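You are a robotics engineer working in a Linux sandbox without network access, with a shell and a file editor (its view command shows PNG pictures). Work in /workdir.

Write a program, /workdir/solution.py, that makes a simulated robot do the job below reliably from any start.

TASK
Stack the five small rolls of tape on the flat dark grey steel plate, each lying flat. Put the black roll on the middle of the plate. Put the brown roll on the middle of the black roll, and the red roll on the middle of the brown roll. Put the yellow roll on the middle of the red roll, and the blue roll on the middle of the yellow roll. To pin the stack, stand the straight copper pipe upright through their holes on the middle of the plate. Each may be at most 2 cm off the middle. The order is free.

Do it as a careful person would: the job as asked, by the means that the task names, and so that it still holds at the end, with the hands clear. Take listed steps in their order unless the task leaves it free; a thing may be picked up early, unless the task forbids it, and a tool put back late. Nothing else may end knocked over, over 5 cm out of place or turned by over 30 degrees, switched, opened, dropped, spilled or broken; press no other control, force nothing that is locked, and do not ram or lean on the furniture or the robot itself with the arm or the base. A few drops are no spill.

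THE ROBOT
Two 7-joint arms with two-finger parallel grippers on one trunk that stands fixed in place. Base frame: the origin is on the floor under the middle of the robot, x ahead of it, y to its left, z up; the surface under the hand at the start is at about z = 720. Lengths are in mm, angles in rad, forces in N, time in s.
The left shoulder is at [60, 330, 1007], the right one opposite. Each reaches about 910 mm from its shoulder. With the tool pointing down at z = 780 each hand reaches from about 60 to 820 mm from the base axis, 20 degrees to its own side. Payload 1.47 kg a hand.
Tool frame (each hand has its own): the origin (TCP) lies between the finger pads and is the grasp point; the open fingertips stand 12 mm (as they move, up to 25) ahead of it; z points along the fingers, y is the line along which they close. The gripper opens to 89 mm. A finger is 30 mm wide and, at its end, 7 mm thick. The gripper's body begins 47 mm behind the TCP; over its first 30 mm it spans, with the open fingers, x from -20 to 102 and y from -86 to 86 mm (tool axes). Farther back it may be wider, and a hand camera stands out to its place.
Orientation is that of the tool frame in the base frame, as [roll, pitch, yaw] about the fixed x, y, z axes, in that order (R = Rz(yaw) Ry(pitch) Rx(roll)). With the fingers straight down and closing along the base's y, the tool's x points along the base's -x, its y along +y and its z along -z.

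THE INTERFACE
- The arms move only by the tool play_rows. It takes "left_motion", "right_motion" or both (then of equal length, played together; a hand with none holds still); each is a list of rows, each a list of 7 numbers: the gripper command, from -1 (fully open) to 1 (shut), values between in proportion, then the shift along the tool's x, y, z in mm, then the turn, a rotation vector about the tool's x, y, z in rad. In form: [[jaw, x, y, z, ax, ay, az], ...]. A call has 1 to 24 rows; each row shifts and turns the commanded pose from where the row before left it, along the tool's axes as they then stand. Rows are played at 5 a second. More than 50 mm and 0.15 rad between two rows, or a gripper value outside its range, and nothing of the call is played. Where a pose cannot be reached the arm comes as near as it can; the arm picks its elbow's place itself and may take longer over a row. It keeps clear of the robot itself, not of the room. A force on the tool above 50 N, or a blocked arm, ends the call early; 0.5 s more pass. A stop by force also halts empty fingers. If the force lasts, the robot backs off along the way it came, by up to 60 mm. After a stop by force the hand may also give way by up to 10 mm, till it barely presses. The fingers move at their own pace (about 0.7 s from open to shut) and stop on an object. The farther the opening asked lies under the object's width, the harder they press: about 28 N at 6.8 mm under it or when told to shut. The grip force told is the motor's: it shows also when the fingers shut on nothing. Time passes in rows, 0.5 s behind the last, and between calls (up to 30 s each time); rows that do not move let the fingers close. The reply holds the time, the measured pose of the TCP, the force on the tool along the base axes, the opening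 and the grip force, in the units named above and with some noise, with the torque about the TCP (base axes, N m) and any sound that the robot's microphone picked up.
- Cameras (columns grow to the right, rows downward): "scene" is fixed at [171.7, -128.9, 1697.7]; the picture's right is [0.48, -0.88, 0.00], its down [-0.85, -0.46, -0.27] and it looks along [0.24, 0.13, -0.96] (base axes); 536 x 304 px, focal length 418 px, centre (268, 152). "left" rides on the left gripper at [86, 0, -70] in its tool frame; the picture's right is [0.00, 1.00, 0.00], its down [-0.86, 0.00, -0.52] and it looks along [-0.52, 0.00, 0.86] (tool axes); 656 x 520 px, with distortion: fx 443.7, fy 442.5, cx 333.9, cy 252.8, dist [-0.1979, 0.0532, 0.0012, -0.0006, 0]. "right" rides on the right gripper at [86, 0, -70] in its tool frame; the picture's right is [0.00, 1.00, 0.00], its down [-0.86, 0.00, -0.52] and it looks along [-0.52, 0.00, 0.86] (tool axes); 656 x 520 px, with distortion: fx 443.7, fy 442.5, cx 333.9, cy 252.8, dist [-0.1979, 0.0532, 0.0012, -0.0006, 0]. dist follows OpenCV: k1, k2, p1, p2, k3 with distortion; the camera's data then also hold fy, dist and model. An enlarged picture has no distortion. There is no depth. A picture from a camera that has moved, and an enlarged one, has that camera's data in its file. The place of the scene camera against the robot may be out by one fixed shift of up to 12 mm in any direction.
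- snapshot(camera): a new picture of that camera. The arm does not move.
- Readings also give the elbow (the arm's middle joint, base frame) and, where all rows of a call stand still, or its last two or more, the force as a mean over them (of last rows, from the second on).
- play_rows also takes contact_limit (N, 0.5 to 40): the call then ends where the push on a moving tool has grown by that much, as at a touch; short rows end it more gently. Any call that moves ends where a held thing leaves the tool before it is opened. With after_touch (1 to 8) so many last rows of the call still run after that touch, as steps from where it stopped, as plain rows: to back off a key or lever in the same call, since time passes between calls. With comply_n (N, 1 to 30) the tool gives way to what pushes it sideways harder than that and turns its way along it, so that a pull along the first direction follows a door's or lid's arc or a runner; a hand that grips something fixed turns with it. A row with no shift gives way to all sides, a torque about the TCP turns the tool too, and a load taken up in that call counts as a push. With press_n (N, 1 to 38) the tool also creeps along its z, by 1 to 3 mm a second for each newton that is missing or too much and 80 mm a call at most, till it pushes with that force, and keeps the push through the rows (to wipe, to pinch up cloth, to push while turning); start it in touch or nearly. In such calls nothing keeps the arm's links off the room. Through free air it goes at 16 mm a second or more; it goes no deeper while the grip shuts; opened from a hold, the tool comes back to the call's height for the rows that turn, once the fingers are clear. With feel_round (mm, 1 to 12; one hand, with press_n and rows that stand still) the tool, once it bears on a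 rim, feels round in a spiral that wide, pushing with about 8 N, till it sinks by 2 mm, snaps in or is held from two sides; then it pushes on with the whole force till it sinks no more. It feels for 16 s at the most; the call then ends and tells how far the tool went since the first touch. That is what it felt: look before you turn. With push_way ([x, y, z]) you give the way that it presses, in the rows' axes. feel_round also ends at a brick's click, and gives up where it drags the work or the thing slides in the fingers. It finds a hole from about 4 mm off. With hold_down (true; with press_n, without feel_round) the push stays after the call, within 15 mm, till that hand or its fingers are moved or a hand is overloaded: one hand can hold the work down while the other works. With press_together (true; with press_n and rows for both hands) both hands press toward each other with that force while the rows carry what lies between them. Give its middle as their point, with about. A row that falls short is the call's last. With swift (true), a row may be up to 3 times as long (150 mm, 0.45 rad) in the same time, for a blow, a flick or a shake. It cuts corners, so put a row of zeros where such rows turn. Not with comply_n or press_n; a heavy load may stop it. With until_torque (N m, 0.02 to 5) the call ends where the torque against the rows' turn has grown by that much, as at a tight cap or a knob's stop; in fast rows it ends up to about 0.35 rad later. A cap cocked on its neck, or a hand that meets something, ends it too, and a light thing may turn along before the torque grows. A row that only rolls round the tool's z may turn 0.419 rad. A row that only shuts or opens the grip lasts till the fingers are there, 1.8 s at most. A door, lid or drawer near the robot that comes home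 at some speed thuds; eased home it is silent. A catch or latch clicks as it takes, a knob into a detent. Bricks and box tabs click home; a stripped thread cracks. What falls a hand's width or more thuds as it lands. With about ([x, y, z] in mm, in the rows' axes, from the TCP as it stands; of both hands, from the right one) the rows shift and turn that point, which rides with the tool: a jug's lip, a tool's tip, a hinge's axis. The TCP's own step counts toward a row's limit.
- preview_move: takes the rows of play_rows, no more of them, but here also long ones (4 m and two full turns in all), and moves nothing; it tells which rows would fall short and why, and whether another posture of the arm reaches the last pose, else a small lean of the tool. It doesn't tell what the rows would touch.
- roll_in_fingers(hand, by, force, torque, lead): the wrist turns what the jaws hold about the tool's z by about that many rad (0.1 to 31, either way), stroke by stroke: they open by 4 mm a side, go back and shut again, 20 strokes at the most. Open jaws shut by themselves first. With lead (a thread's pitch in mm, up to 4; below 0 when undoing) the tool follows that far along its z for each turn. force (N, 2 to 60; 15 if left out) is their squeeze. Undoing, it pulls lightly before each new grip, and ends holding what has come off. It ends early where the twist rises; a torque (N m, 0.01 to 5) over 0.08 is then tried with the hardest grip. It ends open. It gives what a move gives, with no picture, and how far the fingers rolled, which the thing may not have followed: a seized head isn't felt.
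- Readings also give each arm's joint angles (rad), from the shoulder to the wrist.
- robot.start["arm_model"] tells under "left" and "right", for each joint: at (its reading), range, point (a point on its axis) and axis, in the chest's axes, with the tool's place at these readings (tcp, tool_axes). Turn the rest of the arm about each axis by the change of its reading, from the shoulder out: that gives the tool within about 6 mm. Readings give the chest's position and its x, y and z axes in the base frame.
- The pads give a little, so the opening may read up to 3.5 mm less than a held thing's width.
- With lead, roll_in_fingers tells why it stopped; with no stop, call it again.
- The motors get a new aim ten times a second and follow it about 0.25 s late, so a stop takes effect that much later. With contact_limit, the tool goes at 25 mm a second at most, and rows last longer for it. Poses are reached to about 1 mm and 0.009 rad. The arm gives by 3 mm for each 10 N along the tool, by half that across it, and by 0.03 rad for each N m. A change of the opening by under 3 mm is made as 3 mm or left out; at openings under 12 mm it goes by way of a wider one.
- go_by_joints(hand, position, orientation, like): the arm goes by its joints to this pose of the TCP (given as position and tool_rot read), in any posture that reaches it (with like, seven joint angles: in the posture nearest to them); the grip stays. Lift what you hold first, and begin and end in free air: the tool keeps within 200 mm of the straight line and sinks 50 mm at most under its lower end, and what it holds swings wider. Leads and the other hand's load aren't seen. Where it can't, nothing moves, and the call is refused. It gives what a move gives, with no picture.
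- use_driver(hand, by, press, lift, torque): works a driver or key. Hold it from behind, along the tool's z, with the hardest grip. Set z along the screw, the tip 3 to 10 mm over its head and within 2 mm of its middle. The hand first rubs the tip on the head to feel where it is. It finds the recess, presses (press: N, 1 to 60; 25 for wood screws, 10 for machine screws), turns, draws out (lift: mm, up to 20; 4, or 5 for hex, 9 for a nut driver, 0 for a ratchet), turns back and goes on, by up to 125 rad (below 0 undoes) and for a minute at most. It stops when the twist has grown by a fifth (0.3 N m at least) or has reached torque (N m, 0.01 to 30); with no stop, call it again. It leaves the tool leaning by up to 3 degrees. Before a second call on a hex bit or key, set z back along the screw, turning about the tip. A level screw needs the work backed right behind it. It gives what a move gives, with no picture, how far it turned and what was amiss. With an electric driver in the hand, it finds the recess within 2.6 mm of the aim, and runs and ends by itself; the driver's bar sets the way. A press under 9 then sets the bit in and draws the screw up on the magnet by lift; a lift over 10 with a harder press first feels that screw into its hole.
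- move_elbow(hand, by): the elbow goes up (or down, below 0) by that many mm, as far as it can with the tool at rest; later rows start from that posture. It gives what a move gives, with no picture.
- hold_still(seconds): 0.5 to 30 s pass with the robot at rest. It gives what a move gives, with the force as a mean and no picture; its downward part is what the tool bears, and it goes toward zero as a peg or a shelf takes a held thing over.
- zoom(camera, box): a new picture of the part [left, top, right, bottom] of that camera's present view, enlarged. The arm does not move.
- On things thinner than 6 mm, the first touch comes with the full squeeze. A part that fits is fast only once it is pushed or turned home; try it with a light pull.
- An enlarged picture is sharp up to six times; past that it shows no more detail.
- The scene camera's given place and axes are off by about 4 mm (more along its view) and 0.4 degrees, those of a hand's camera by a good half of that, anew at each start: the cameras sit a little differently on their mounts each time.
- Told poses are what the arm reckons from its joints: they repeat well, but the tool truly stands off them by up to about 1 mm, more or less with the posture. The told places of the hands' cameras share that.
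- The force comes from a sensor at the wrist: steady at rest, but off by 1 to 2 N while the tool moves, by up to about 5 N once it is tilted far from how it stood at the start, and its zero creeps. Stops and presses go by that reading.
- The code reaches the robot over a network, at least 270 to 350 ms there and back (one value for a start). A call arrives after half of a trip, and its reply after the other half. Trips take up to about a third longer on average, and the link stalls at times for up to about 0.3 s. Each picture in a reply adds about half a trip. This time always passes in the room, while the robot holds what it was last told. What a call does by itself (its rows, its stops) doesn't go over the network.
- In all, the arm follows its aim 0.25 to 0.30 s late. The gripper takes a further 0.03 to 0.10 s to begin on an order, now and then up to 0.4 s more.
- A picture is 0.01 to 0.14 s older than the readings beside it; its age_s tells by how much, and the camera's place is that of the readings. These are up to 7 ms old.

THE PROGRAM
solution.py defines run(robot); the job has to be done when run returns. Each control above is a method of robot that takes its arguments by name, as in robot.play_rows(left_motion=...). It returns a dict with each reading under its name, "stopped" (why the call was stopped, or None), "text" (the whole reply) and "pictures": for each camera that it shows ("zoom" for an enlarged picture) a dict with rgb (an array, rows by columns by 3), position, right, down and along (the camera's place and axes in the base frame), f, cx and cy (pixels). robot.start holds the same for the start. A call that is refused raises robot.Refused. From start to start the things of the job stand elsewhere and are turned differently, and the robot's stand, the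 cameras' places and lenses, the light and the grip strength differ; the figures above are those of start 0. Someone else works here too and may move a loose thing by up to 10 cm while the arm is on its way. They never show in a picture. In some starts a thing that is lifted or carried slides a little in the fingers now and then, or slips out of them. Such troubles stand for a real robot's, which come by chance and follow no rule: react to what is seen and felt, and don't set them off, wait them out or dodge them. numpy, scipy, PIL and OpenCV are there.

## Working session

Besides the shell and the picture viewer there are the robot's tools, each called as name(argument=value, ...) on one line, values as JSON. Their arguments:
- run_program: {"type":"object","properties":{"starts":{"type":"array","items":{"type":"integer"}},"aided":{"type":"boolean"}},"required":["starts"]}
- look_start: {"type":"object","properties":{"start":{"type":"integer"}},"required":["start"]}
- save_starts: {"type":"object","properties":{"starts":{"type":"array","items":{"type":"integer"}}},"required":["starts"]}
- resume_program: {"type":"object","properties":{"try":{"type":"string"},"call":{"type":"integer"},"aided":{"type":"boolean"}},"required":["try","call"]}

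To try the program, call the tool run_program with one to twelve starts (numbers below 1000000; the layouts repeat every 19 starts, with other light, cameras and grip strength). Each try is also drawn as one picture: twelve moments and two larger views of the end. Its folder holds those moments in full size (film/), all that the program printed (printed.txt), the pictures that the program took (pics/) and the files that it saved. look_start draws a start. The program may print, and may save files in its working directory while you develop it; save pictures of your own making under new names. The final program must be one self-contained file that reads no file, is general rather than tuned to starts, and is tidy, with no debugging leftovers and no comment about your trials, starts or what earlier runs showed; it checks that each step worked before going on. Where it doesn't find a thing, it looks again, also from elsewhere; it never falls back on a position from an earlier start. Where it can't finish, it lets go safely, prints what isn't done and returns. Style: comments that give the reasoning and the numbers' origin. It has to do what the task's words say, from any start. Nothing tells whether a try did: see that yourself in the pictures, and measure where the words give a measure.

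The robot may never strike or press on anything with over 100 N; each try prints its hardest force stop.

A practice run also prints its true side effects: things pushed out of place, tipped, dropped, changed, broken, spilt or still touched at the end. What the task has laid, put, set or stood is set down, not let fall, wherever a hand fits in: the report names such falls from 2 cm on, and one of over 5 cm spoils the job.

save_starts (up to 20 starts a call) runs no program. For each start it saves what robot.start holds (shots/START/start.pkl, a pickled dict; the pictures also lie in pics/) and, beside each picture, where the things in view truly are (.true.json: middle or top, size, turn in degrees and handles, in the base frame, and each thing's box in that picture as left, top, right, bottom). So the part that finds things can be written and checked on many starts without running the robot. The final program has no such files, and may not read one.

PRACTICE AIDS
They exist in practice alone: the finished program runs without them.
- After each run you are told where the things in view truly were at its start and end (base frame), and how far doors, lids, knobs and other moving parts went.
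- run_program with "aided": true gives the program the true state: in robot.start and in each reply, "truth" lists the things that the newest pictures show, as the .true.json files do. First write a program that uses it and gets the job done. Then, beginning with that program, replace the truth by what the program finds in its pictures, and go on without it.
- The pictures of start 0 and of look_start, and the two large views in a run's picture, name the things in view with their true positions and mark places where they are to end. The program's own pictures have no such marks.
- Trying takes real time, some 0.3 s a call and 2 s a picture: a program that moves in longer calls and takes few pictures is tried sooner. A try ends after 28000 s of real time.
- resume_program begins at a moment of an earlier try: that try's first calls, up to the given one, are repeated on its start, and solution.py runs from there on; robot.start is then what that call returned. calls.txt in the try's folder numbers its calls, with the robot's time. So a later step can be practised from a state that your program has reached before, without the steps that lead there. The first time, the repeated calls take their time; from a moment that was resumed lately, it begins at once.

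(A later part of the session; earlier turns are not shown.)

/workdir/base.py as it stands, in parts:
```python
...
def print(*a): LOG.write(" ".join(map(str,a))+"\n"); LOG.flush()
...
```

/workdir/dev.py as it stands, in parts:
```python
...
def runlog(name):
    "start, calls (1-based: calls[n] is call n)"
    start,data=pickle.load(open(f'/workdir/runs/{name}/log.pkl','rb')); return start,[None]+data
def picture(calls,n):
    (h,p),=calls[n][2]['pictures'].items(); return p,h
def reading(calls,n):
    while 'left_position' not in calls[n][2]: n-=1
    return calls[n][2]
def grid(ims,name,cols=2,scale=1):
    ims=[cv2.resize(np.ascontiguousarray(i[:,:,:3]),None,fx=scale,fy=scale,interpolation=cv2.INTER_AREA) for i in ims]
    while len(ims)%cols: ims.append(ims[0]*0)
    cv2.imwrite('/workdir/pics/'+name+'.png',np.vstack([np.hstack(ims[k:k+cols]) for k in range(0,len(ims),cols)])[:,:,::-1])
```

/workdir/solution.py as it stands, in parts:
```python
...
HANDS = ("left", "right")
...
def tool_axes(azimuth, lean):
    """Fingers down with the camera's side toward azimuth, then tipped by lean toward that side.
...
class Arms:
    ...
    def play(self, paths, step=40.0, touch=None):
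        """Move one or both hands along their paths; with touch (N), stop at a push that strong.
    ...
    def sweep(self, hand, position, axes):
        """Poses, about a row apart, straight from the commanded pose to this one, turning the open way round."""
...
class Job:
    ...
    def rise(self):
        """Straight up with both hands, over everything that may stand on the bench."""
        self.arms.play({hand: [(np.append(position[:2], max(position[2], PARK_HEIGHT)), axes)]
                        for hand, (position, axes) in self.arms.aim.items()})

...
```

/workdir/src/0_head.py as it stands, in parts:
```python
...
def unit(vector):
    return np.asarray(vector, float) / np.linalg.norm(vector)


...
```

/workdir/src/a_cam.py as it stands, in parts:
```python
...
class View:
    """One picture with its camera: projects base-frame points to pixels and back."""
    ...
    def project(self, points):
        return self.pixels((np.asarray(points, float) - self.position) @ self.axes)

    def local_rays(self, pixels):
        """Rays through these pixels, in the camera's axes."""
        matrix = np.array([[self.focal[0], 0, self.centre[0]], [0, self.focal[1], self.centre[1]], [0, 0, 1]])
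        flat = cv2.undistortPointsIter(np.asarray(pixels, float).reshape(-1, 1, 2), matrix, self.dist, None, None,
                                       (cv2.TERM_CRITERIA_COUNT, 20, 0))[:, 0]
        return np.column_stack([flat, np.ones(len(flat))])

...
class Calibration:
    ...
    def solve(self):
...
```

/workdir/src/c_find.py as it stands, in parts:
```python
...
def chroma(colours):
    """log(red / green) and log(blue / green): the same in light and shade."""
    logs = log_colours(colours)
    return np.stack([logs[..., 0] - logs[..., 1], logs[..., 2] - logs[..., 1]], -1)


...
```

View /workdir/runs/006_start3/film.png

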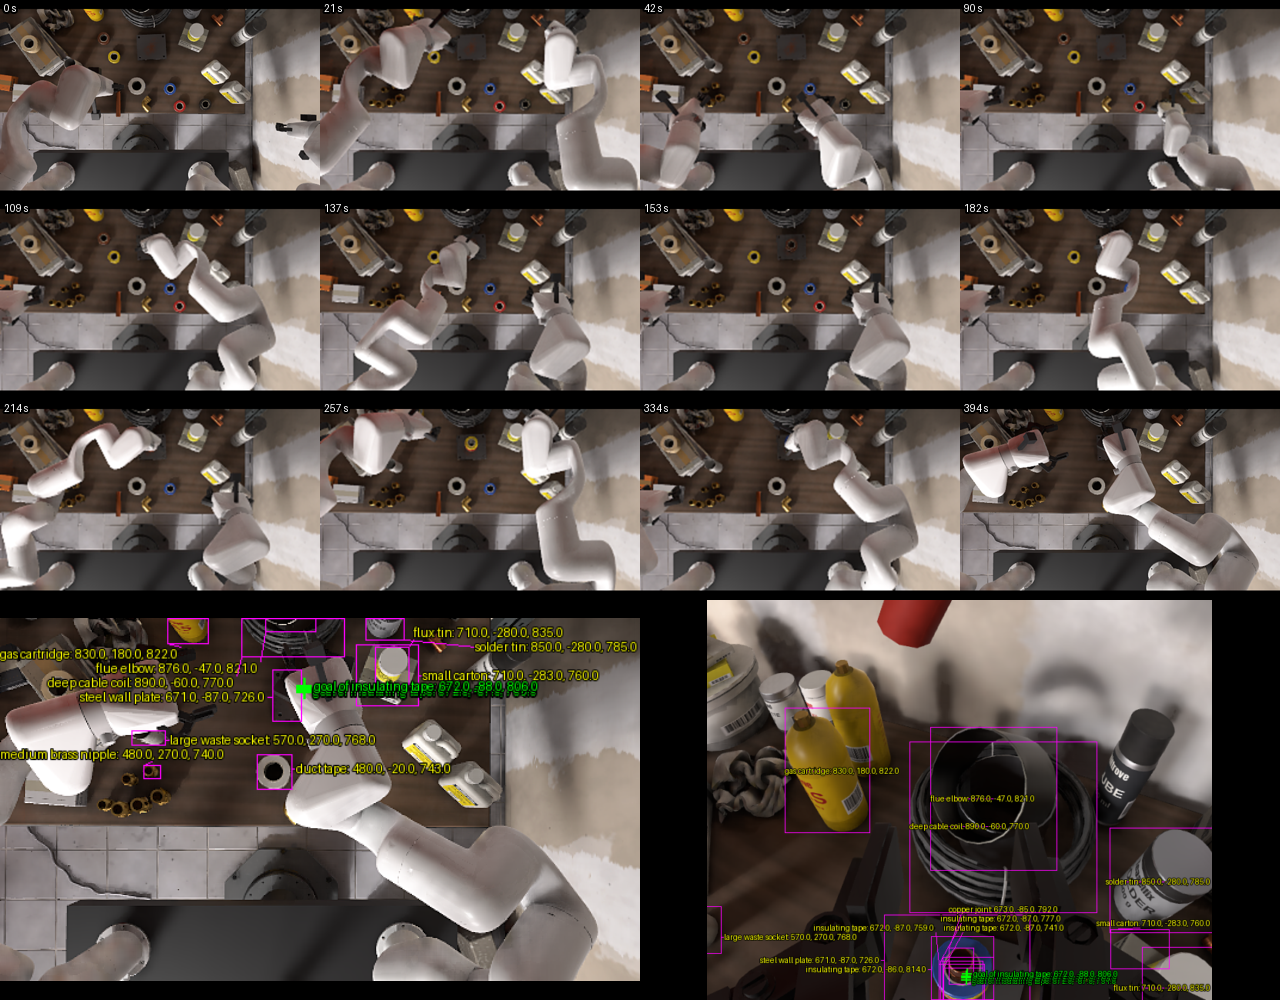

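```bash
cd /workdir && cp solution.py /tmp/solution_dev006.py && python3 - <<'E'
import glob
s='\n\n'.join(open(f).read() for f in sorted(glob.glob('src/*.py')))
s+='''

import pickle
def run(robot):
    job=Job(robot); arms=job.arms; out=[]
    job.rise()
    for (x,y,z,az,lean) in ((430,250,1080,-25,95),(430,160,1150,-15,105),(430,330,1200,0,110)):
        paths={}
        for hand,s in (("left",1),("right",-1)):
            paths[hand]=arms.sweep(hand,np.array([x,s*y,z],float),tool_axes(np.radians(s*az),np.radians(lean)))
        print(arms.play(paths), arms.reading["stopped"])
        for hand in HANDS:
            out.append((hand,robot.snapshot(camera=hand)["pictures"][hand]))
    pickle.dump(out,open("ahead.pkl","wb"))
'''
open('solution.py','w').write(s)
E
```

```text
(no output)
```

run_program(starts=[3,9], aided=true)

```text
start 3: the program ran to its end; ended at 19 s after 11 calls; force stops 0; side effects: none; picture: runs/007_start3/film.png
truly, at the start (base frame, mm): insulating tape middle [395.0, -350.0, 729.0], turned -143.0 degrees; steel wall plate middle [671.0, -87.0, 726.0], turned 93.0 degrees; insulating tape middle [708.0, 141.0, 729.0], turned 42.0 degrees; insulating tape middle [385.0, -225.0, 729.0], turned -120.0 degrees; insulating tape middle [620.0, 91.0, 729.0], turned -96.0 degrees; insulating tape middle [469.0, -178.0, 729.0], turned -89.0 degrees; copper joint middle [393.0, 70.0, 731.0], turned -90.0 degrees; additive bottle middle [449.0, -471.0, 805.0], turned -132.0 degrees; duct tape middle [480.0, -20.0, 743.0], turned -125.0 degrees; large brass nipple middle [420.0, 245.0, 745.0], turned -30.0 degrees; brass elbow middle [395.0, -70.0, 735.0], turned -134.0 degrees; large waste socket middle [570.0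, 270.0, 768.0], turned -152.0 degrees; medium brass nipple middle [480.0, 270.0, 740.0], turned 10.0 degrees; large brass nipple middle [400.0, 290.0, 745.0], turned -50.0 degrees; medium brass nipple middle [460.0, 320.0, 740.0], turned -10.0 degrees; large brass nipple middle [390.0, 335.0, 745.0], turned -70.0 degrees
truly, at the end (base frame, mm): insulating tape middle [395.0, -350.0, 729.0], turned -143.0 degrees; steel wall plate middle [671.0, -87.0, 726.0], turned 93.0 degrees; insulating tape middle [708.0, 141.0, 729.0], turned 42.0 degrees; insulating tape middle [385.0, -225.0, 729.0], turned -120.0 degrees; insulating tape middle [620.0, 91.0, 729.0], turned -96.0 degrees; insulating tape middle [469.0, -178.0, 729.0], turned -89.0 degrees; copper joint middle [393.0, 70.0, 731.0], turned -90.0 degrees; additive bottle middle [539.0, -381.0, 805.0], turned -132.0 degrees; additive bottle middle [449.0, -471.0, 805.0], turned -132.0 degrees; paper tape middle [650.0, 430.0, 831.0], turned -152.0 degrees
True None
True None
True None

start 9: the program ran to its end; ended at 17 s after 11 calls; force stops 0; side effects: none; picture: runs/007_start9/film.png
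truly, at the start (base frame, mm): insulating tape middle [392.0, -328.0, 729.0], turned 126.0 degrees; steel wall plate middle [659.0, -62.0, 726.0], turned -95.0 degrees; insulating tape middle [687.0, 93.0, 729.0], turned -159.0 degrees; insulating tape middle [677.0, -396.0, 729.0], turned -85.0 degrees; insulating tape middle [659.0, 216.0, 729.0], turned -44.0 degrees; insulating tape middle [432.0, -235.0, 729.0], turned -21.0 degrees; copper joint middle [393.0, 70.0, 731.0], turned -90.0 degrees; additive bottle middle [539.0, -381.0, 805.0], turned -132.0 degrees; flux tin middle [710.0, -280.0, 835.0], turned -130.0 degrees; duct tape middle [480.0, -20.0, 743.0], turned -125.0 degrees; additive bottle middle [449.0, -471.0, 805.0], turned -132.0 degrees; small carton middle [710.0, -283.0, 760.0], turned -110.0 degrees; brass elbow middle [395.0, -70.0, 735.0], turned -134.0 degrees; large brass nipple middle [420.0, 245.0, 745.0], turned -30.0 degrees; large waste socket middle [570.0, 270.0, 768.0], turned -152.0 degrees; medium brass nipple middle [480.0, 270.0, 740.0], turned 10.0 degrees
truly, at the end (base frame, mm): insulating tape middle [392.0, -328.0, 729.0], turned 126.0 degrees; steel wall plate middle [659.0, -62.0, 726.0], turned -95.0 degrees; insulating tape middle [687.0, 93.0, 729.0], turned -159.0 degrees; insulating tape middle [677.0, -396.0, 729.0], turned -85.0 degrees; insulating tape middle [659.0, 216.0, 729.0], turned -44.0 degrees; insulating tape middle [432.0, -235.0, 729.0], turned -21.0 degrees; copper joint middle [393.0, 70.0, 731.0], turned -90.0 degrees; additive bottle middle [539.0, -381.0, 805.0], turned -132.0 degrees; additive bottle middle [449.0, -471.0, 805.0], turned -132.0 degrees; paper tape middle [650.0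, 430.0, 831.0], turned -152.0 degrees
True None
True None
True None
```

```bash
cd /workdir && cat > /tmp/a.py <<'E'
exec(open('/workdir/dev.py').read())
for s in (3,9):
    out=pickle.load(open(f'runs/007_start{s}/ahead.pkl','rb'))
    grid([p['rgb'] for h,p in out],f'ahead{s}',2,1 if s==3 else 0.6)
E
python3 /tmp/a.py
```

```text
(no output)
```

View /workdir/pics/ahead3.png

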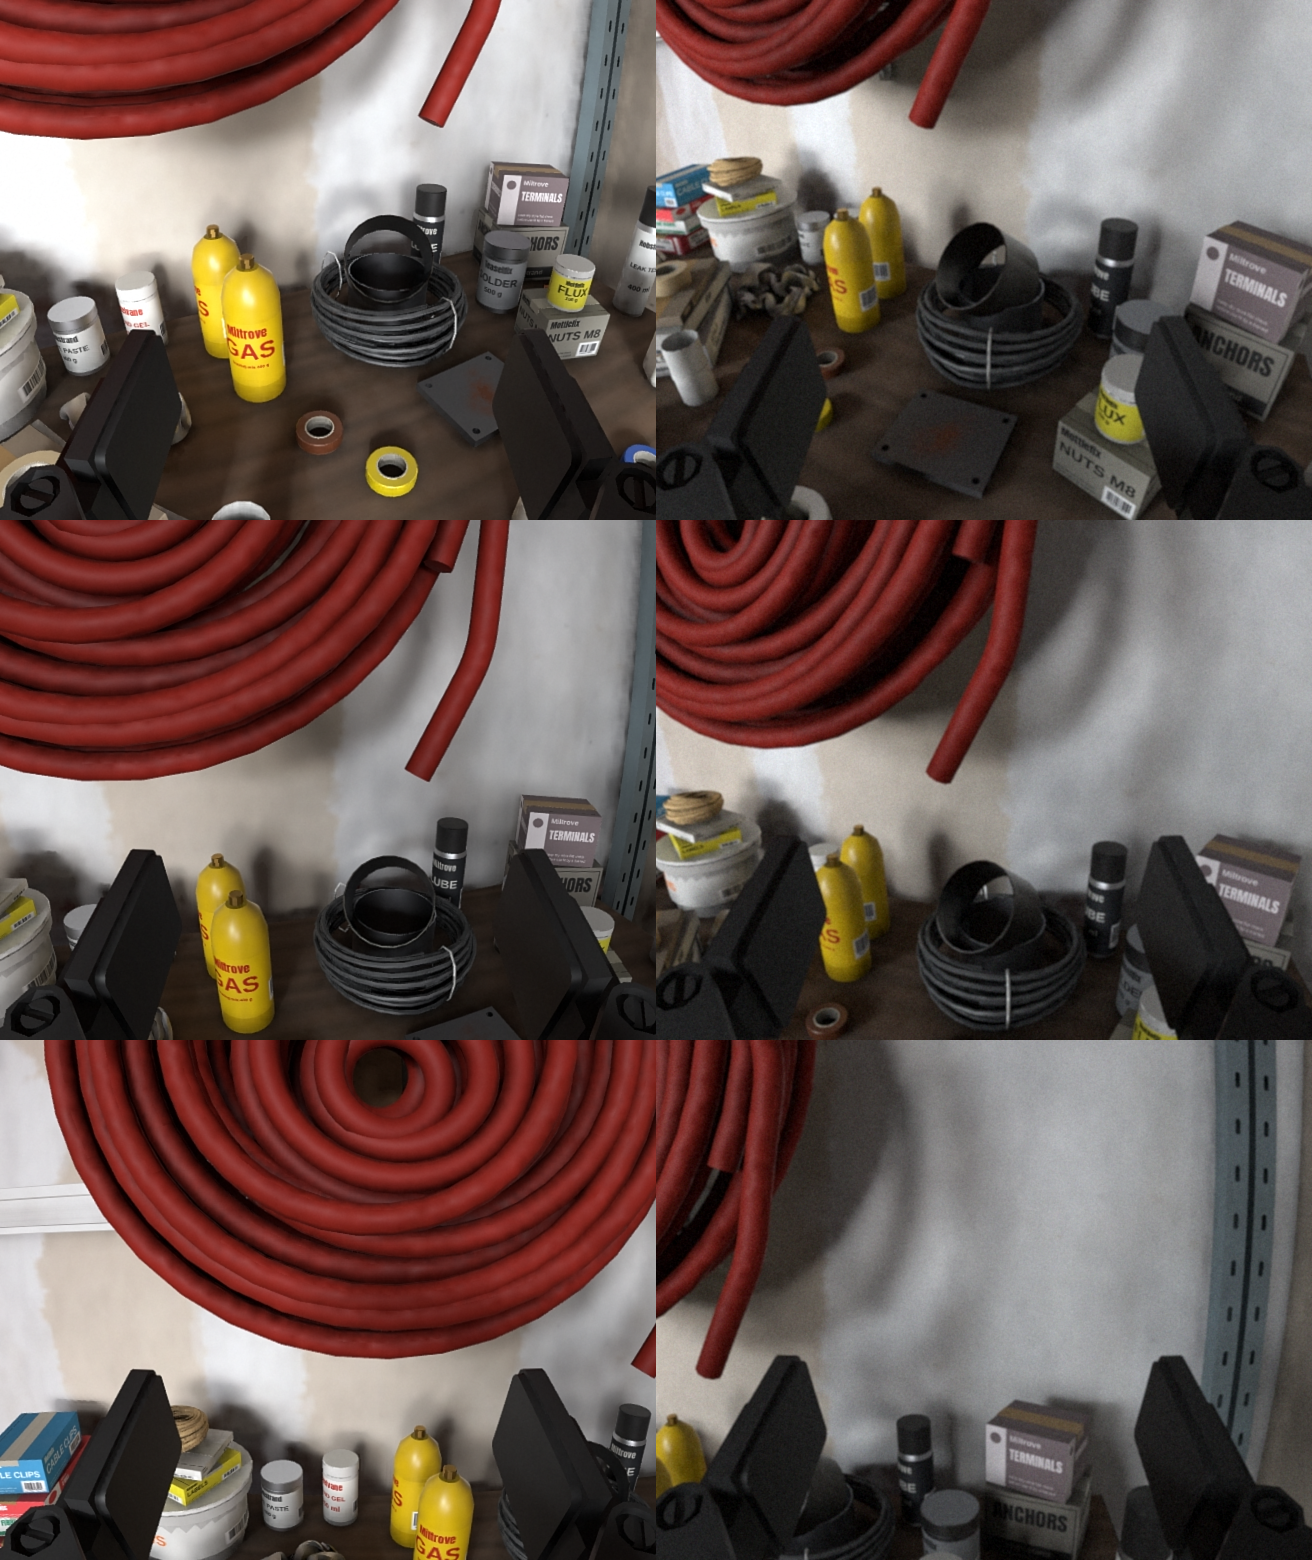

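```bash
cd /workdir && cat > /tmp/a.py <<'E'
exec(open('/workdir/dev.py').read())
out=pickle.load(open(f'runs/007_start3/ahead.pkl','rb'))
V=[View(p,h) for h,p in out]
def tri(obs):
    eyes=np.array([V[i].position for i,_ in obs]); ways=np.array([unit(V[i].axes@V[i].local_rays([p])[0]) for i,p in obs])
    sq=np.eye(3)-ways[:,:,None]*ways[:,None,:]
    x=np.linalg.solve(sq.sum(0),np.einsum('nij,nj->i',sq,eyes)); return x.round(), np.linalg.norm(np.einsum('nij,nj->ni',sq,x-eyes),axis=1).round(1)
print('end',tri([(0,(431,121)),(1,(922-656,123)),(2,(418,775-520)),(3,(939-656,778-520)),(5,(708-656,1374-1040))]))
print('bend',tri([(2,(476,665-520)),(3,(1000-656,645-520)),(5,(742-656,1265-1040))]))
print('end2',tri([(2,(440,569-520)),(3,(968-656,560-520)),(5,(722-656,1167-1040))]))
# visual hull of red in all views
g=np.stack(np.meshgrid(np.arange(600,1100,8),np.arange(-200,700,8),np.arange(980,1400,8),indexing='ij'),-1).astype(float)
P=g.reshape(-1,3); ok=np.ones(len(P),bool); cnt=np.zeros(len(P))
for v in V:
    c=chroma(v.image); red=(c[...,0]>0.6)&(c[...,1]>-0.4)
    red=ndimage.binary_closing(np.pad(red,12,mode='edge'),np.ones((11,11)))[12:-12,12:-12]
    px=np.round(v.project(P)).astype(int); ins=(px[:,0]>=0)&(px[:,0]<656)&(px[:,1]>=0)&(px[:,1]<520)
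    r=red[np.clip(px[:,1],0,519),np.clip(px[:,0],0,655)]
    ok&=~ins|r; cnt+=ins
Q=P[ok&(cnt>=4)]
for y in range(-200,700,40):
    q=Q[(Q[:,1]>=y)&(Q[:,1]<y+40)]
    if len(q): print(y,'zmin',q[:,2].min(),'x at low',q[q[:,2]<q[:,2].min()+30][:,0].min(),'xmin by z',[ (z,q[(q[:,2]>=z)&(q[:,2]<z+50)][:,0].min()) for z in range(1000,1400,50) if ((q[:,2]>=z)&(q[:,2]<z+50)).any()])
E
python3 /tmp/a.py | sed 's/np.float64//g'
```

```text
end (array([ 756.,  -21., 1081.]), array([0.9, 0.3, 1. , 0.8, 1.1]))
bend (array([ 751.,  -84., 1205.]), array([ 8. , 10.5,  2.8]))
end2 (array([ 777.,  -50., 1300.]), array([3.2, 1.9, 4.1]))
-120 zmin 1180.0 x at low 744.0 xmin by z [(1150, (744.0)), (1200, (736.0)), (1300, (864.0)), (1350, (864.0))]
-80 zmin 1108.0 x at low 736.0 xmin by z [(1100, (736.0)), (1150, (736.0)), (1200, (704.0)), (1250, (808.0)), (1300, (816.0)), (1350, (848.0))]
-40 zmin 1084.0 x at low 736.0 xmin by z [(1050, (744.0)), (1100, (736.0)), (1150, (664.0)), (1200, (688.0)), (1250, (760.0)), (1300, (760.0)), (1350, (832.0))]
0 zmin 1148.0 x at low 640.0 xmin by z [(1100, (640.0)), (1150, (640.0)), (1200, (752.0)), (1250, (744.0)), (1300, (752.0)), (1350, (832.0))]
40 zmin 1148.0 x at low 768.0 xmin by z [(1100, (808.0)), (1150, (736.0)), (1200, (728.0)), (1250, (784.0)), (1300, (792.0)), (1350, (840.0))]
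80 zmin 1124.0 x at low 768.0 xmin by z [(1100, (768.0)), (1150, (688.0)), (1200, (664.0)), (1250, (832.0)), (1300, (840.0)), (1350, (856.0))]
120 zmin 1108.0 x at low 760.0 xmin by z [(1100, (728.0)), (1150, (640.0)), (1200, (616.0)), (1250, (880.0)), (1300, (888.0)), (1350, (888.0))]
160 zmin 1100.0 x at low 744.0 xmin by z [(1100, (688.0)), (1150, (608.0)), (1200, (608.0)), (1250, (928.0)), (1300, (936.0)), (1350, (936.0))]
200 zmin 1092.0 x at low 736.0 xmin by z [(1050, (808.0)), (1100, (664.0)), (1150, (616.0)), (1200, (624.0)), (1250, (976.0)), (1300, (984.0)), (1350, (984.0))]
240 zmin 1084.0 x at low 752.0 xmin by z [(1050, (800.0)), (1100, (680.0)), (1150, (648.0)), (1200, (648.0)), (1250, (1024.0)), (1300, (1032.0)), (1350, (1032.0))]
280 zmin 1076.0 x at low 776.0 xmin by z [(1050, (800.0)), (1100, (696.0)), (1150, (664.0)), (1200, (680.0)), (1250, (1072.0)), (1300, (1080.0)), (1350, (1080.0))]
320 zmin 1076.0 x at low 792.0 xmin by z [(1050, (816.0)), (1100, (720.0)), (1150, (688.0)), (1200, (704.0)), (1250, (1048.0))]
360 zmin 1068.0 x at low 832.0 xmin by z [(1050, (832.0)), (1100, (744.0)), (1150, (728.0)), (1200, (736.0)), (1250, (920.0))]
400 zmin 1068.0 x at low 872.0 xmin by z [(1050, (872.0)), (1100, (792.0)), (1150, (808.0)), (1200, (824.0)), (1250, (856.0))]
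440 zmin 1052.0 x at low 944.0 xmin by z [(1050, (896.0)), (1100, (880.0)), (1150, (896.0)), (1200, (912.0)), (1250, (928.0))]
480 zmin 1052.0 x at low 984.0 xmin by z [(1050, (960.0)), (1100, (960.0)), (1150, (984.0)), (1200, (1000.0)), (1250, (1016.0))]
520 zmin 1052.0 x at low 1040.0 xmin by z [(1050, (1040.0)), (1100, (1048.0)), (1150, (1072.0)), (1200, (1088.0))]
```

```bash
cd /workdir && cat > ik.py <<'E'
exec(open('/workdir/dev.py').read())
def fk(model,q):
    R=np.eye(3); t=np.zeros(3); pts=[];axs=[]
    for p,a,a0,qi in zip(model['point'],model['axis'],model['at'],q):
        p=R@np.array(p)+t; a=R@unit(a); pts.append(p); axs.append(a)
        D=Rot.from_rotvec(a*(qi-a0)).as_matrix(); R=D@R; t=D@(t-p)+p
    tcp=R@np.array(model['tcp'])+t+[0,0,1007]; ax=R@np.array(model['tool_axes']).T
    pts=np.array(pts)+[0,0,1007]; axs=np.array(axs)
    J=np.vstack([np.cross(axs,tcp-pts).T/1000,axs.T])
    return tcp,ax,J,pts
def follow(model,q,poses,W=np.ones(7),rest=None,gain=0):
    q=np.array(q,float); lo,hi=np.array(model['range']).T; tr=[]
    for p,a in poses:
        for it in range(4):
            tcp,ax,J,_=fk(model,q)
            e=np.concatenate([(p-tcp)/1000,Rot.from_matrix(a@ax.T).as_rotvec()])
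            Jw=J*W; P=np.linalg.solve(Jw@Jw.T+1e-5*np.eye(6),Jw).T
            dq=W*(P@e)
            if gain and it==0: dq+=gain*(np.eye(7)-(W[:,None]*P)@J)@(rest-q)
            q=np.clip(q+dq,lo,hi)
        tr.append(q)
    return np.array(tr)
E
cat > /tmp/a.py <<'E'
exec(open('/workdir/ik.py').read())
for s in range(19):
    T=json.load(open(f'/workdir/shots/{s}/pics/000_scene.true.json'))['things']
    print(s,[(t['name'][:5],t['centre'][:2]) for t in T if t['name'] in('copper joint','steel wall plate')])
segs=[]
for name in ('006_start0','006_start3','006_start12','006_start17'):
    start,calls=runlog(name); prev=start
    for nm,k,r in calls[1:]:
        if nm=='play_rows' and not r['stopped'] and 'out of reach' not in r['text']:
            for h in HANDS:
                rows=k.get(h+'_motion')
                if rows and len(rows)>6 and 'contact_limit' not in k:
                    p=np.array(prev[h+'_position'],float); a=Rot.from_euler('xyz',prev[h+'_tool_rot']).as_matrix(); poses=[]
                    for row in rows:
                        p=p+a@row[1:4]; a=a@Rot.from_rotvec(row[4:]).as_matrix(); poses.append((p,a))
                    segs.append((start['arm_model'][h],prev[h+'_joint angles'],poses,r[h+'_joint angles'],h))
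        if 'left_position' in r: prev=r
pickle.dump(segs,open('segs.pkl','wb'))
print(len(segs))
for m,q0,poses,q1,h in segs[:40]:
    q=follow(m,q0,poses)[-1]
    print(h[0],len(poses),np.round(q0,2),np.round(q1,2),np.round(q-q1,2))
E
python3 /tmp/a.py
```

```text
0 [('steel', [598.0, -90.0]), ('coppe', [343.0, 70.0])]
1 [('steel', [658.0, -6.0]), ('coppe', [393.0, 70.0])]
2 [('steel', [664.0, -40.0]), ('coppe', [393.0, 70.0])]
3 [('steel', [671.0, -87.0]), ('coppe', [393.0, 70.0])]
4 [('steel', [651.0, -86.0]), ('coppe', [393.0, 70.0])]
5 [('steel', [645.0, 5.0]), ('coppe', [393.0, 70.0])]
6 [('steel', [630.0, -45.0]), ('coppe', [393.0, 70.0])]
7 [('steel', [610.0, -30.0]), ('coppe', [343.0, 70.0])]
8 [('steel', [570.0, 57.0]), ('coppe', [343.0, 70.0])]
9 [('steel', [659.0, -62.0]), ('coppe', [393.0, 70.0])]
10 [('steel', [693.0, -72.0]), ('coppe', [443.0, 20.0])]
11 [('steel', [668.0, -9.0]), ('coppe', [393.0, 70.0])]
12 [('steel', [603.0, 5.0]), ('coppe', [343.0, 70.0])]
13 [('steel', [644.0, -75.0]), ('coppe', [393.0, 70.0])]
14 [('steel', [580.0, -45.0]), ('coppe', [343.0, 70.0])]
15 [('steel', [693.0, -76.0]), ('coppe', [443.0, 70.0])]
16 [('steel', [701.0, -42.0]), ('coppe', [443.0, 70.0])]
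17 [('steel', [696.0, -40.0]), ('coppe', [443.0, 70.0])]
18 [('steel', [666.0, -26.0]), ('coppe', [393.0, 70.0])]
154
l 24 [ 0.02  0.16  0.3   1.58 -0.05  1.4  -2.82] [ 0.02 -0.67  0.57  2.57  0.65  0.7  -0.53] [-0.01 -0.01  0.01  0.    0.01  0.   -0.01]
r 24 [ 1.19 -0.58 -0.96  2.03 -0.47  1.48 -2.78] [ 0.36 -0.77 -0.39  2.56 -0.13  0.96 -0.38] [ 0.  0.  0. -0. -0.  0. -0.]
l 11 [ 0.02 -0.67  0.57  2.57  0.65  0.7  -0.53] [ 0.03 -0.67  0.56  2.57  0.65  0.7  -0.53] [-0. -0.  0.  0.  0. -0. -0.]
r 11 [ 0.36 -0.77 -0.39  2.56 -0.13  0.96 -0.38] [-0.14 -0.86  0.33  2.7  -0.18  0.91  0.91] [ 0.    0.   -0.01 -0.   -0.    0.    0.01]
l 8 [-0.08 -0.48  0.62  2.44  0.61  0.63 -0.55] [-0.2   0.23  0.66  1.85  0.01  0.59 -0.29] [-0.06  0.01  0.06  0.   -0.03 -0.    0.02]
r 8 [-0.22 -0.66  0.34  2.59 -0.24  0.81  0.93] [-0.39  0.05  0.46  1.97 -0.56  0.79  1.09] [-0.02 -0.    0.03  0.   -0.    0.    0.01]
l 14 [-0.11  0.41  0.6   1.63 -0.11  0.65 -0.24] [ 0.07  0.11  0.23  1.87 -0.6   0.93  1.3 ] [-0.    0.01  0.01 -0.01 -0.    0.01 -0.  ]
r 14 [-0.35  0.22  0.43  1.77 -0.62  0.85  1.1 ] [-0.45  0.11  0.71  1.96  0.28  0.62 -0.64] [-0.04  0.    0.04  0.   -0.01 -0.01  0.01]
l 10 [ 0.01  0.13  0.19  1.86 -0.58  0.87  1.2 ] [ 0.14 -0.73  0.3   2.6  -0.32  1.01  1.24] [ 0.05  0.01 -0.04 -0.   -0.04  0.01  0.03]
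r 10 [-0.32  0.22  0.68  1.86  0.1   0.61 -0.45] [-0.17 -0.84  0.53  2.64  0.8   0.87 -0.81] [-0.01 -0.    0.   -0.    0.    0.01 -0.01]
l 11 [ 0.08 -0.72  0.2   2.62 -0.37  0.94  1.13] [ 0.35 -0.79 -0.3   2.61 -0.35  0.78  0.27] [-0.01  0.    0.01  0.    0.01 -0.   -0.01]
r 21 [-0.18 -0.71  0.65  2.55  0.8   0.78 -0.71] [-0.06 -0.29  0.1   2.96 -0.76  0.43  1.84] [-0.9  -0.54  1.39 -0.03  1.79  0.13 -1.2 ]
r 18 [-0.2  -0.04  0.16  2.89 -1.21  0.32  2.24] [-0.06  0.24  0.45  2.29 -0.31  0.29  0.23] [-0.02  0.    0.02 -0.   -0.02  0.01  0.01]
r 12 [-0.06  0.24  0.45  2.29 -0.31  0.29  0.23] [ 0.14  0.57  0.24  2.06 -0.5   0.2   0.38] [-0.01  0.    0.01 -0.   -0.01 -0.    0.01]
r 13 [ 0.06  0.46  0.34  2.07 -0.42  0.31  0.3 ] [ 0.41  0.84  0.45  1.53 -0.5   0.52  0.1 ] [-0.02  0.    0.02  0.   -0.02 -0.    0.  ]
r 14 [ 0.43  0.93  0.42  1.51 -0.52  0.45  0.1 ] [ 0.01  0.29  0.38  2.3  -0.37  0.24  0.28] [ 0.01 -0.   -0.01  0.   -0.   -0.01  0.  ]
r 9 [ 0.01  0.29  0.38  2.3  -0.37  0.24  0.28] [ 0.13  0.52  0.27  2.07 -0.46  0.24  0.34] [-0.01  0.    0.01 -0.   -0.01  0.    0.  ]
r 11 [ 0.04  0.41  0.37  2.08 -0.36  0.34  0.26] [-0.12  0.07  0.3   2.73 -0.32 -0.    0.25] [-0.03  0.    0.03 -0.   -0.01 -0.    0.  ]
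r 10 [ 0.36  0.26 -0.22  2.69 -0.52 -0.18  0.44] [ 0.    0.24  0.4   2.29 -0.29  0.29  0.22] [ 0.04 -0.01 -0.04  0.    0.03 -0.   -0.02]
r 9 [ 0.    0.24  0.4   2.29 -0.29  0.29  0.22] [ 0.08  0.48  0.32  2.07 -0.44  0.28  0.33] [ 0.03 -0.01 -0.03  0.    0.04 -0.   -0.03]
r 15 [ 0.02  0.38  0.4   2.07 -0.35  0.4   0.25] [-0.19 -0.77  0.16  2.62  0.2   0.75 -0.15] [-0.04 -0.    0.03 -0.    0.04  0.   -0.03]
l 16 [ 0.35 -0.79 -0.3   2.61 -0.35  0.78  0.27] [ 1.65 -0.28 -1.29  2.87  0.01  0.12 -0.9 ] [ 0.   -0.   -0.   -0.    0.01  0.   -0.01]
l 14 [ 2.36 -0.31 -2.    2.86  0.1  -0.07 -1.02] [ 3.07 -0.62 -2.31  1.85 -0.78  0.6   0.52] [-0.01  0.   -0.    0.    0.01 -0.01 -0.01]
l 9 [ 3.07 -0.62 -2.31  1.85 -0.78  0.6   0.52] [ 3.06 -1.   -2.13  1.56 -1.15  0.81  0.63] [-0.01  0.02 -0.03  0.    0.03 -0.02 -0.01]
l 19 [ 3.03 -0.95 -2.05  1.54 -1.08  0.9   0.57] [ 1.07 -1.13 -0.72  2.54 -1.    1.19  0.76] [-0.01  0.03  0.01 -0.01  0.02 -0.02 -0.02]
r 15 [-0.19 -0.77  0.16  2.62  0.2   0.75 -0.15] [ 0.71 -0.26 -0.52  2.94  0.64  0.27 -1.56] [-0.01  0.    0.01  0.    0.01 -0.   -0.01]
r 14 [ 1.    0.04 -0.69  2.82  1.4   0.28 -2.19] [ 0.85  0.16 -0.42  2.28  0.15  0.37 -0.11] [ 0.06  0.   -0.06  0.    0.03 -0.   -0.02]
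r 9 [ 0.85  0.16 -0.42  2.28  0.15  0.37 -0.11] [ 0.77  0.41 -0.35  2.07  0.34  0.35 -0.24] [-0.02 -0.    0.02  0.   -0.02 -0.    0.02]
r 24 [ 0.8   0.31 -0.4   2.04  0.25  0.48 -0.18] [ 0.65  0.41  0.16  1.86  0.17  1.04 -2.3 ] [ 0.   -0.   -0.01  0.    0.01 -0.   -0.01]
r 11 [ 0.66  0.42  0.18  1.85  0.14  1.06 -2.37] [ 1.09  0.22  0.04  2.37 -0.78  0.52 -1.31] [ 0.02 -0.   -0.02 -0.    0.02  0.   -0.02]
r 24 [ 1.17  0.35 -0.05  2.35 -0.9   0.43 -1.19] [ 0.59 -0.   -0.1   2.37  1.51  0.38 -1.88] [ 0.05 -0.   -0.05  0.    0.02 -0.01 -0.01]
r 9 [ 0.59 -0.   -0.1   2.37  1.51  0.38 -1.88] [ 2.43 -1.1  -1.57  2.43  0.61 -1.15 -1.35] [-1.82  1.13  1.37 -0.17  2.45  1.47 -1.7 ]
l 17 [ 1.07 -1.13 -0.72  2.54 -1.    1.18  0.76] [ 1.93 -1.38 -1.72  2.37 -1.56 -0.02  0.02] [ 0.07  0.21 -0.08 -0.09 -0.26 -0.2   0.38]
l 23 [ 0.47 -0.05  0.08  1.83  0.    1.36 -2.59] [ 0.24 -0.61  0.39  2.59  0.45  0.63 -0.38] [ 0.01  0.   -0.01  0.   -0.01 -0.01  0.  ]
r 23 [-0.48 -0.29 -0.36  2.05 -0.1   1.36  2.34] [ 0.23 -0.8   0.04  2.67 -0.5   1.    1.17] [-0.01  0.    0.   -0.    0.01 -0.   -0.01]
l 8 [ 0.18 -0.43  0.39  2.46  0.41  0.57 -0.4 ] [ 0.09  0.2   0.35  1.85  0.14  0.59 -0.38] [-0.02  0.    0.02 -0.   -0.01  0.    0.01]
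r 8 [ 0.19 -0.61  0.    2.56 -0.54  0.9   1.16] [ 0.12  0.05 -0.05  1.97 -0.53  0.78  1.08] [ 0.02  0.   -0.02 -0.    0.    0.    0.  ]
l 14 [ 0.11  0.37  0.34  1.62  0.06  0.65 -0.35] [ 0.31  0.12 -0.03  1.87 -0.56  0.92  1.27] [ 0.01  0.   -0.01 -0.   -0.    0.   -0.  ]
r 14 [ 0.1   0.2  -0.07  1.78 -0.49  0.8   1.02] [ 0.06  0.08  0.19  1.96  0.36  0.64 -0.69] [-0.   -0.    0.    0.   -0.01 -0.   -0.  ]
l 10 [ 0.25  0.13 -0.06  1.86 -0.53  0.86  1.18] [ 0.38 -0.68  0.11  2.58 -0.48  1.07  1.37] [ 0.02 -0.   -0.02  0.   -0.01  0.01  0.01]
```

```bash
cd /workdir && for s in 0 12 17 18 9; do echo == $s; grep -A22 -m1 plan_pipe runs/006_start$s/dbg.txt | cut -c1-230 | head -$([ $s = 12 ] && echo 23 || echo 9); done; tail -22 runs/006_start12/dbg.txt | cut -c1-230
```

```text
== 0
  226 plan_pipe () -> (right, [1.0, -0.01, 0.0], -0.38, az24/lean68, ([523.3, 74.8, 995.7], az-66/lean77))
  235 travel (right, [379.1, 69.3, 841.1], az179/lean15) -> None j [0.66, 0.42, 0.18, 1.85, 0.14, 1.06, -2.37] elbow 1253
   pic 47 call 121 right
  238 travel (right, [287.1, 70.4, 795.3], az180/lean-22) -> None j [1.09, 0.22, 0.04, 2.37, -0.78, 0.52, -1.31] elbow 1281
  241 lower (right, 44.00, 5.00) -> 0.70
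  244 take (right, pipe, 22.00, [287.1, 70.4, 750.3], az180/lean-22, arr) -> True
  254 travel (right, [580.4, -98.2, 968.5], az24/lean68) -> None j [2.43, -1.1, -1.57, 2.43, 0.61, -1.15, -1.35] elbow 1140
  258 travel (left, [523.3, 74.8, 995.7], az-66/lean77) -> None j [1.93, -1.38, -1.72, 2.37, -1.56, -0.02, 0.02] elbow 1056
   pic 48 call 132 left
== 12
  248 plan_pipe () -> (right, [1.0, -0.01, 0.0], -0.38, az31/lean68, ([508.9, 156.1, 995.7], az-59/lean77))
  253 travel (right, [440.0, -329.9, 1060.0], az0/lean31) -> None j [0.94, -1.01, -0.67, 2.54, -0.88, 1.07, 0.67] elbow 1197
  254 change_posture (right, [440.0, -329.9, 1060.0], az0/lean31) -> True j [0.78, -0.94, -0.59, 2.56, -0.76, 0.97, 0.58] [-68.1, -499.0, 1216.0]
  260 change_posture (left, [440.0, 330.1, 1060.0], az0/lean31) -> True j [0.75, -0.92, -0.57, 2.57, -0.74, 0.95, 0.56] [-71.1, 492.1, 1219.0]
  268 travel (right, [380.6, 67.9, 841.1], az179/lean15) -> None j [2.91, -1.09, -1.73, 1.8, -0.86, 1.35, -1.72] elbow 1134
   pic 47 call 128 right
  272 travel (right, [289.5, 69.8, 795.3], az180/lean-22) -> None j [3.1, -0.7, -1.8, 2.3, -1.4, 1.1, -1.0] elbow 1213
  274 lower (right, 44.90, 5.00) -> 0.80
  276 take (right, pipe, 22.00, [289.5, 69.8, 750.3], az180/lean-22, arr) -> True
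  284 travel (right, [587.0, -9.5, 967.8], az31/lean68) -> None j [2.27, -1.32, -1.55, 2.25, -2.53, 0.82, 1.39] elbow 1080
  288 travel (left, [508.9, 156.1, 995.7], az-59/lean77) -> None j [1.63, -1.33, -1.71, 2.56, -1.4, -0.05, -0.14] elbow 1069
   pic 48 call 139 left
  293 measure_held_pipe (., 20.00) -> ([603.0, 1.1, 861.1], [0.0, 0.0, -1.0]) ([-35.9, 0.0, 35.6], [-0.92, 0.0, 0.38]) (TRUE, [603.0, 1.0, 915.0], 0)
  302 lower (right, 123.15, 4.00) -> 2.65
   pic 49 call 145 left
  308 measure_held_pipe (., 20.00) -> ([603.7, 1.0, 852.6], [0.01, 0.01, -1.0]) ([-36.6, 0.0, 35.5], [-0.92, 0.0, 0.39]) (TRUE, [603.0, 1.0, 907.0], 0)
  316 lower (right, 114.55, 4.00) -> 6.15
   pic 50 call 151 left
  322 measure_held_pipe (., 20.00) -> ([603.7, 0.8, 852.7], [-0.0, -0.0, -1.0]) ([-36.8, 0.0, 36.0], [-0.92, -0.0, 0.39]) (TRUE, [604.0, 2.0, 907.0], 1)
  330 lower (right, 114.65, 4.00) -> 0.65
   STOP call 154 stopped in row 5 (right hand): the force on the tool changed by as much as 
  331 lower (right, 12.00, 1.00) -> 11.90
   pic 51 call 157 left
== 17
  282 plan_pipe () -> (right, [1.0, -0.01, 0.0], -0.38, az24/lean68, ([622.6, 123.9, 995.7], az-66/lean77))
  290 travel (right, [479.2, 68.8, 841.1], az180/lean15) -> None j [0.43, 0.68, 0.36, 1.46, -0.04, 1.23, -2.38] elbow 1203
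   pic 49 call 139 right
  294 travel (right, [388.2, 70.9, 795.3], az180/lean-22) -> None j [0.87, 0.34, 0.07, 2.21, -0.76, 0.48, -1.54] elbow 1266
  297 lower (right, 46.60, 5.00) -> 0.40
  299 take (right, pipe, 22.00, [388.2, 70.9, 750.3], az180/lean-22, arr) -> True
  307 travel (right, [679.9, -49.8, 969.0], az24/lean68) -> None j [0.68, 0.38, -0.27, 1.81, 2.99, 0.22, -2.89] elbow 1261
  312 travel (left, [622.6, 123.9, 995.7], az-66/lean77) -> None j [1.97, -1.63, -1.59, 2.15, -1.03, 0.3, -0.61] elbow 990
   pic 50 call 150 left
== 18
  243 plan_pipe () -> (right, [1.0, 0.01, 0.0], -0.38, az27/lean68, ([584.7, 135.4, 995.7], az-63/lean77))
  252 travel (right, [428.5, 69.5, 841.1], az-180/lean15) -> None j [0.17, 0.66, 0.73, 1.67, -0.25, 1.16, -2.19] elbow 1215
   pic 46 call 124 right
  256 travel (right, [337.2, 69.5, 795.3], az-180/lean-22) -> None j [0.52, 0.32, 0.53, 2.28, -0.98, 0.6, -1.3] elbow 1271
  259 lower (right, 44.80, 5.00) -> 0.10
  260 take (right, pipe, 22.00, [337.2, 69.5, 750.3], az-180/lean-22, arr) -> True
  269 travel (right, [649.4, -36.4, 969.6], az27/lean68) -> None j [-0.44, 0.92, 1.32, 2.12, 0.61, -0.91, -1.22] elbow 1173
  273 travel (left, [584.7, 135.4, 995.7], az-63/lean77) -> None j [1.85, -1.62, -1.62, 2.3, -1.24, 0.24, -0.42] elbow 990
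   pic 47 call 134 left
== 9
  251 plan_pipe () -> (right, [1.0, 0.0, 0.0], -0.38, az24/lean68, ([587.0, 102.3, 995.7], az-66/lean77))
  260 travel (right, [429.3, 68.0, 841.1], az-180/lean15) -> None j [0.3, 0.59, 0.56, 1.7, -0.12, 1.12, -2.28] elbow 1226
   pic 47 call 126 right
  263 travel (right, [337.7, 69.6, 795.3], az-180/lean-22) -> None j [0.69, 0.29, 0.35, 2.29, -0.91, 0.54, -1.35] elbow 1273
  266 lower (right, 43.80, 5.00) -> 0.40
  267 take (right, pipe, 22.00, [337.7, 69.6, 750.3], az-180/lean-22, arr) -> True
   STOP call 130 stopped in row 9 (right hand): the held thing left the tool; the commanded 
 ! travel (right, [643.3, -72.2, 968.8], az24/lean68) -> the pipe isn't held as it should be
  278 let_go () -> None
  254 change_posture (right, [440.0, -329.9, 1060.0], az0/lean31) -> True j [0.78, -0.94, -0.59, 2.56, -0.76, 0.97, 0.58] [-68.1, -499.0, 1216.0]
  260 change_posture (left, [440.0, 330.1, 1060.0], az0/lean31) -> True j [0.75, -0.92, -0.57, 2.57, -0.74, 0.95, 0.56] [-71.1, 492.1, 1219.0]
  268 travel (right, [380.6, 67.9, 841.1], az179/lean15) -> None j [2.91, -1.09, -1.73, 1.8, -0.86, 1.35, -1.72] elbow 1134
   pic 47 call 128 right
  272 travel (right, [289.5, 69.8, 795.3], az180/lean-22) -> None j [3.1, -0.7, -1.8, 2.3, -1.4, 1.1, -1.0] elbow 1213
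  274 lower (right, 44.90, 5.00) -> 0.80
  276 take (right, pipe, 22.00, [289.5, 69.8, 750.3], az180/lean-22, arr) -> True
  284 travel (right, [587.0, -9.5, 967.8], az31/lean68) -> None j [2.27, -1.32, -1.55, 2.25, -2.53, 0.82, 1.39] elbow 1080
  288 travel (left, [508.9, 156.1, 995.7], az-59/lean77) -> None j [1.63, -1.33, -1.71, 2.56, -1.4, -0.05, -0.14] elbow 1069
   pic 48 call 139 left
  293 measure_held_pipe (., 20.00) -> ([603.0, 1.1, 861.1], [0.0, 0.0, -1.0]) ([-35.9, 0.0, 35.6], [-0.92, 0.0, 0.38]) (TRUE, [603.0, 1.0, 915.0], 0)
  302 lower (right, 123.15, 4.00) -> 2.65
   pic 49 call 145 left
  308 measure_held_pipe (., 20.00) -> ([603.7, 1.0, 852.6], [0.01, 0.01, -1.0]) ([-36.6, 0.0, 35.5], [-0.92, 0.0, 0.39]) (TRUE, [603.0, 1.0, 907.0], 0)
  316 lower (right, 114.55, 4.00) -> 6.15
   pic 50 call 151 left
  322 measure_held_pipe (., 20.00) -> ([603.7, 0.8, 852.7], [-0.0, -0.0, -1.0]) ([-36.8, 0.0, 36.0], [-0.92, -0.0, 0.39]) (TRUE, [604.0, 2.0, 907.0], 1)
  330 lower (right, 114.65, 4.00) -> 0.65
   STOP call 154 stopped in row 5 (right hand): the force on the tool changed by as much as 
  331 lower (right, 12.00, 1.00) -> 11.90
   pic 51 call 157 left
end 336.70 calls 158 pics 51
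```

```bash
cd /workdir && cat > /tmp/a.py <<'E'
exec(open('/workdir/dev.py').read())
start,calls=runlog('006_start12')
for n in range(137,158):
    nm,k,r=calls[n]
    print(n,nm,{a:(len(b) if isinstance(b,list) and isinstance(b[0],list) else b) for a,b in k.items()}, np.round(np.sum(k['right_motion'],0)[1:4],1) if 'right_motion' in k else '')
    if 'left_position' in r: print('   ',r['t'],r['right_position'],r['right_contact_force'],r['right_joint angles'],r['right_gripper_width'],'|',r['stopped'])
grid([picture(calls,n)[0]['rgb'] for n in (139,145,151,157)],'p12')
E
python3 /tmp/a.py
```

```text
137 play_rows {'right_motion': 2} [-0.5  0.1  1. ]
    291.9 [587.6, -9.3, 967.2] [0.8, 0.5, -1.7] [2.267, -1.332, -1.553, 2.246, -2.543, 0.815, 1.4] 22.1 | None
138 play_rows {'right_motion': 2} [ 0.3 -0.2 -0.8]
    293.2 [586.5, -9.4, 967.9] [0.6, 0.4, -1.7] [2.267, -1.323, -1.548, 2.25, -2.529, 0.819, 1.393] 22.1 | None
139 snapshot {'camera': 'left'} 
140 play_rows {'right_motion': 24, 'contact_limit': 4.0} [-88.    0.2  36.7]
    299.4 [585.8, -9.5, 871.7] [0.8, 0.5, -1.6] [2.311, -1.456, -1.744, 2.241, -2.817, 0.838, 1.501] 22.1 | None
141 play_rows {'right_motion': 7, 'contact_limit': 4.0} [-25.7   0.   10.7]
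    301.7 [586.5, -9.1, 847.4] [0.9, 0.3, -1.4] [2.325, -1.494, -1.792, 2.224, -2.896, 0.834, 1.524] 22.1 | None
142 play_rows {'right_motion': 14} [113.7  -0.2 -47.4]
    305.3 [585.7, -10.3, 966.4] [0.8, 0.3, -1.6] [2.267, -1.333, -1.546, 2.258, -2.534, 0.838, 1.395] 22.1 | None
143 play_rows {'right_motion': 2} [-6.1  0.1  3.8]
    306.5 [586.9, -9.1, 959.1] [0.7, 0.4, -1.5] [2.274, -1.342, -1.562, 2.253, -2.555, 0.836, 1.401] 22.1 | None
144 play_rows {'right_motion': 2} [ 0.8 -0.1  0.1]
    307.8 [587.2, -9.4, 959.9] [1.0, 0.5, -1.5] [2.271, -1.342, -1.562, 2.25, -2.55, 0.824, 1.393] 22.1 | None
145 snapshot {'camera': 'left'} 
146 play_rows {'right_motion': 24, 'contact_limit': 4.0} [-87.5  -0.3  36.5]
    313.9 [587.5, -9.3, 866.4] [0.9, 0.1, -1.4] [2.313, -1.475, -1.752, 2.229, -2.829, 0.822, 1.487] 22.1 | None
147 play_rows {'right_motion': 5, 'contact_limit': 4.0} [-18.2  -0.1   7.6]
    315.8 [589.1, -9.0, 851.5] [0.5, 0.4, -1.6] [2.321, -1.497, -1.784, 2.215, -2.885, 0.822, 1.504] 22.1 | None
148 play_rows {'right_motion': 13} [105.7   0.3 -44.2]
    319.2 [586.9, -9.2, 961.7] [0.7, 0.3, -1.9] [2.271, -1.33, -1.562, 2.25, -2.546, 0.82, 1.398] 22.1 | None
149 play_rows {'right_motion': 2} [0.1 0.1 0.2]
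    320.4 [586.9, -9.2, 961.5] [0.7, 0.4, -1.8] [2.271, -1.33, -1.562, 2.25, -2.546, 0.82, 1.398] 22.1 | None
150 play_rows {'right_motion': 2} [-0.5 -0.1  1.4]
    321.6 [587.9, -8.5, 960.6] [0.5, 0.2, -1.9] [2.281, -1.323, -1.56, 2.243, -2.527, 0.833, 1.395] 22.1 | None
151 snapshot {'camera': 'left'} 
152 play_rows {'right_motion': 24, 'contact_limit': 4.0} [-87.1   0.1  37.7]
    327.8 [588.7, -7.6, 865.5] [0.7, 0.2, -1.5] [2.327, -1.456, -1.752, 2.222, -2.808, 0.834, 1.494] 22.1 | None
153 play_rows {'right_motion': 5, 'contact_limit': 4.0} [-18.1   0.    7.8]
    329.6 [589.2, -7.7, 846.6] [0.7, 0.3, -1.7] [2.337, -1.487, -1.789, 2.208, -2.864, 0.833, 1.511] 22.1 | None
154 play_rows {'right_motion': 12, 'contact_limit': 4.0} [-11.    0.    4.8]
    331.4 [589.2, -7.6, 846.5] [0.3, 0.4, -0.2] [2.337, -1.487, -1.789, 2.208, -2.864, 0.833, 1.51] 22.1 | stopped in row 5 (right hand): the force on the tool changed by as much as was asked; the commanded pose now lies on the row's line, as far along as the tool got
155 play_rows {'right_motion': 1} [0. 0. 0.]
    332.6 [589.2, -7.7, 846.5] [0.6, 0.3, -0.5] [2.337, -1.487, -1.789, 2.208, -2.864, 0.833, 1.51] 42.1 | None
156 play_rows {'right_motion': 5} [ 50.6   0.1 -21.5]
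    334.4 [589.4, -7.7, 902.1] [0.8, 0.3, -0.6] [2.309, -1.408, -1.679, 2.234, -2.695, 0.833, 1.452] 42.1 | None
157 snapshot {'camera': 'left'} 
```

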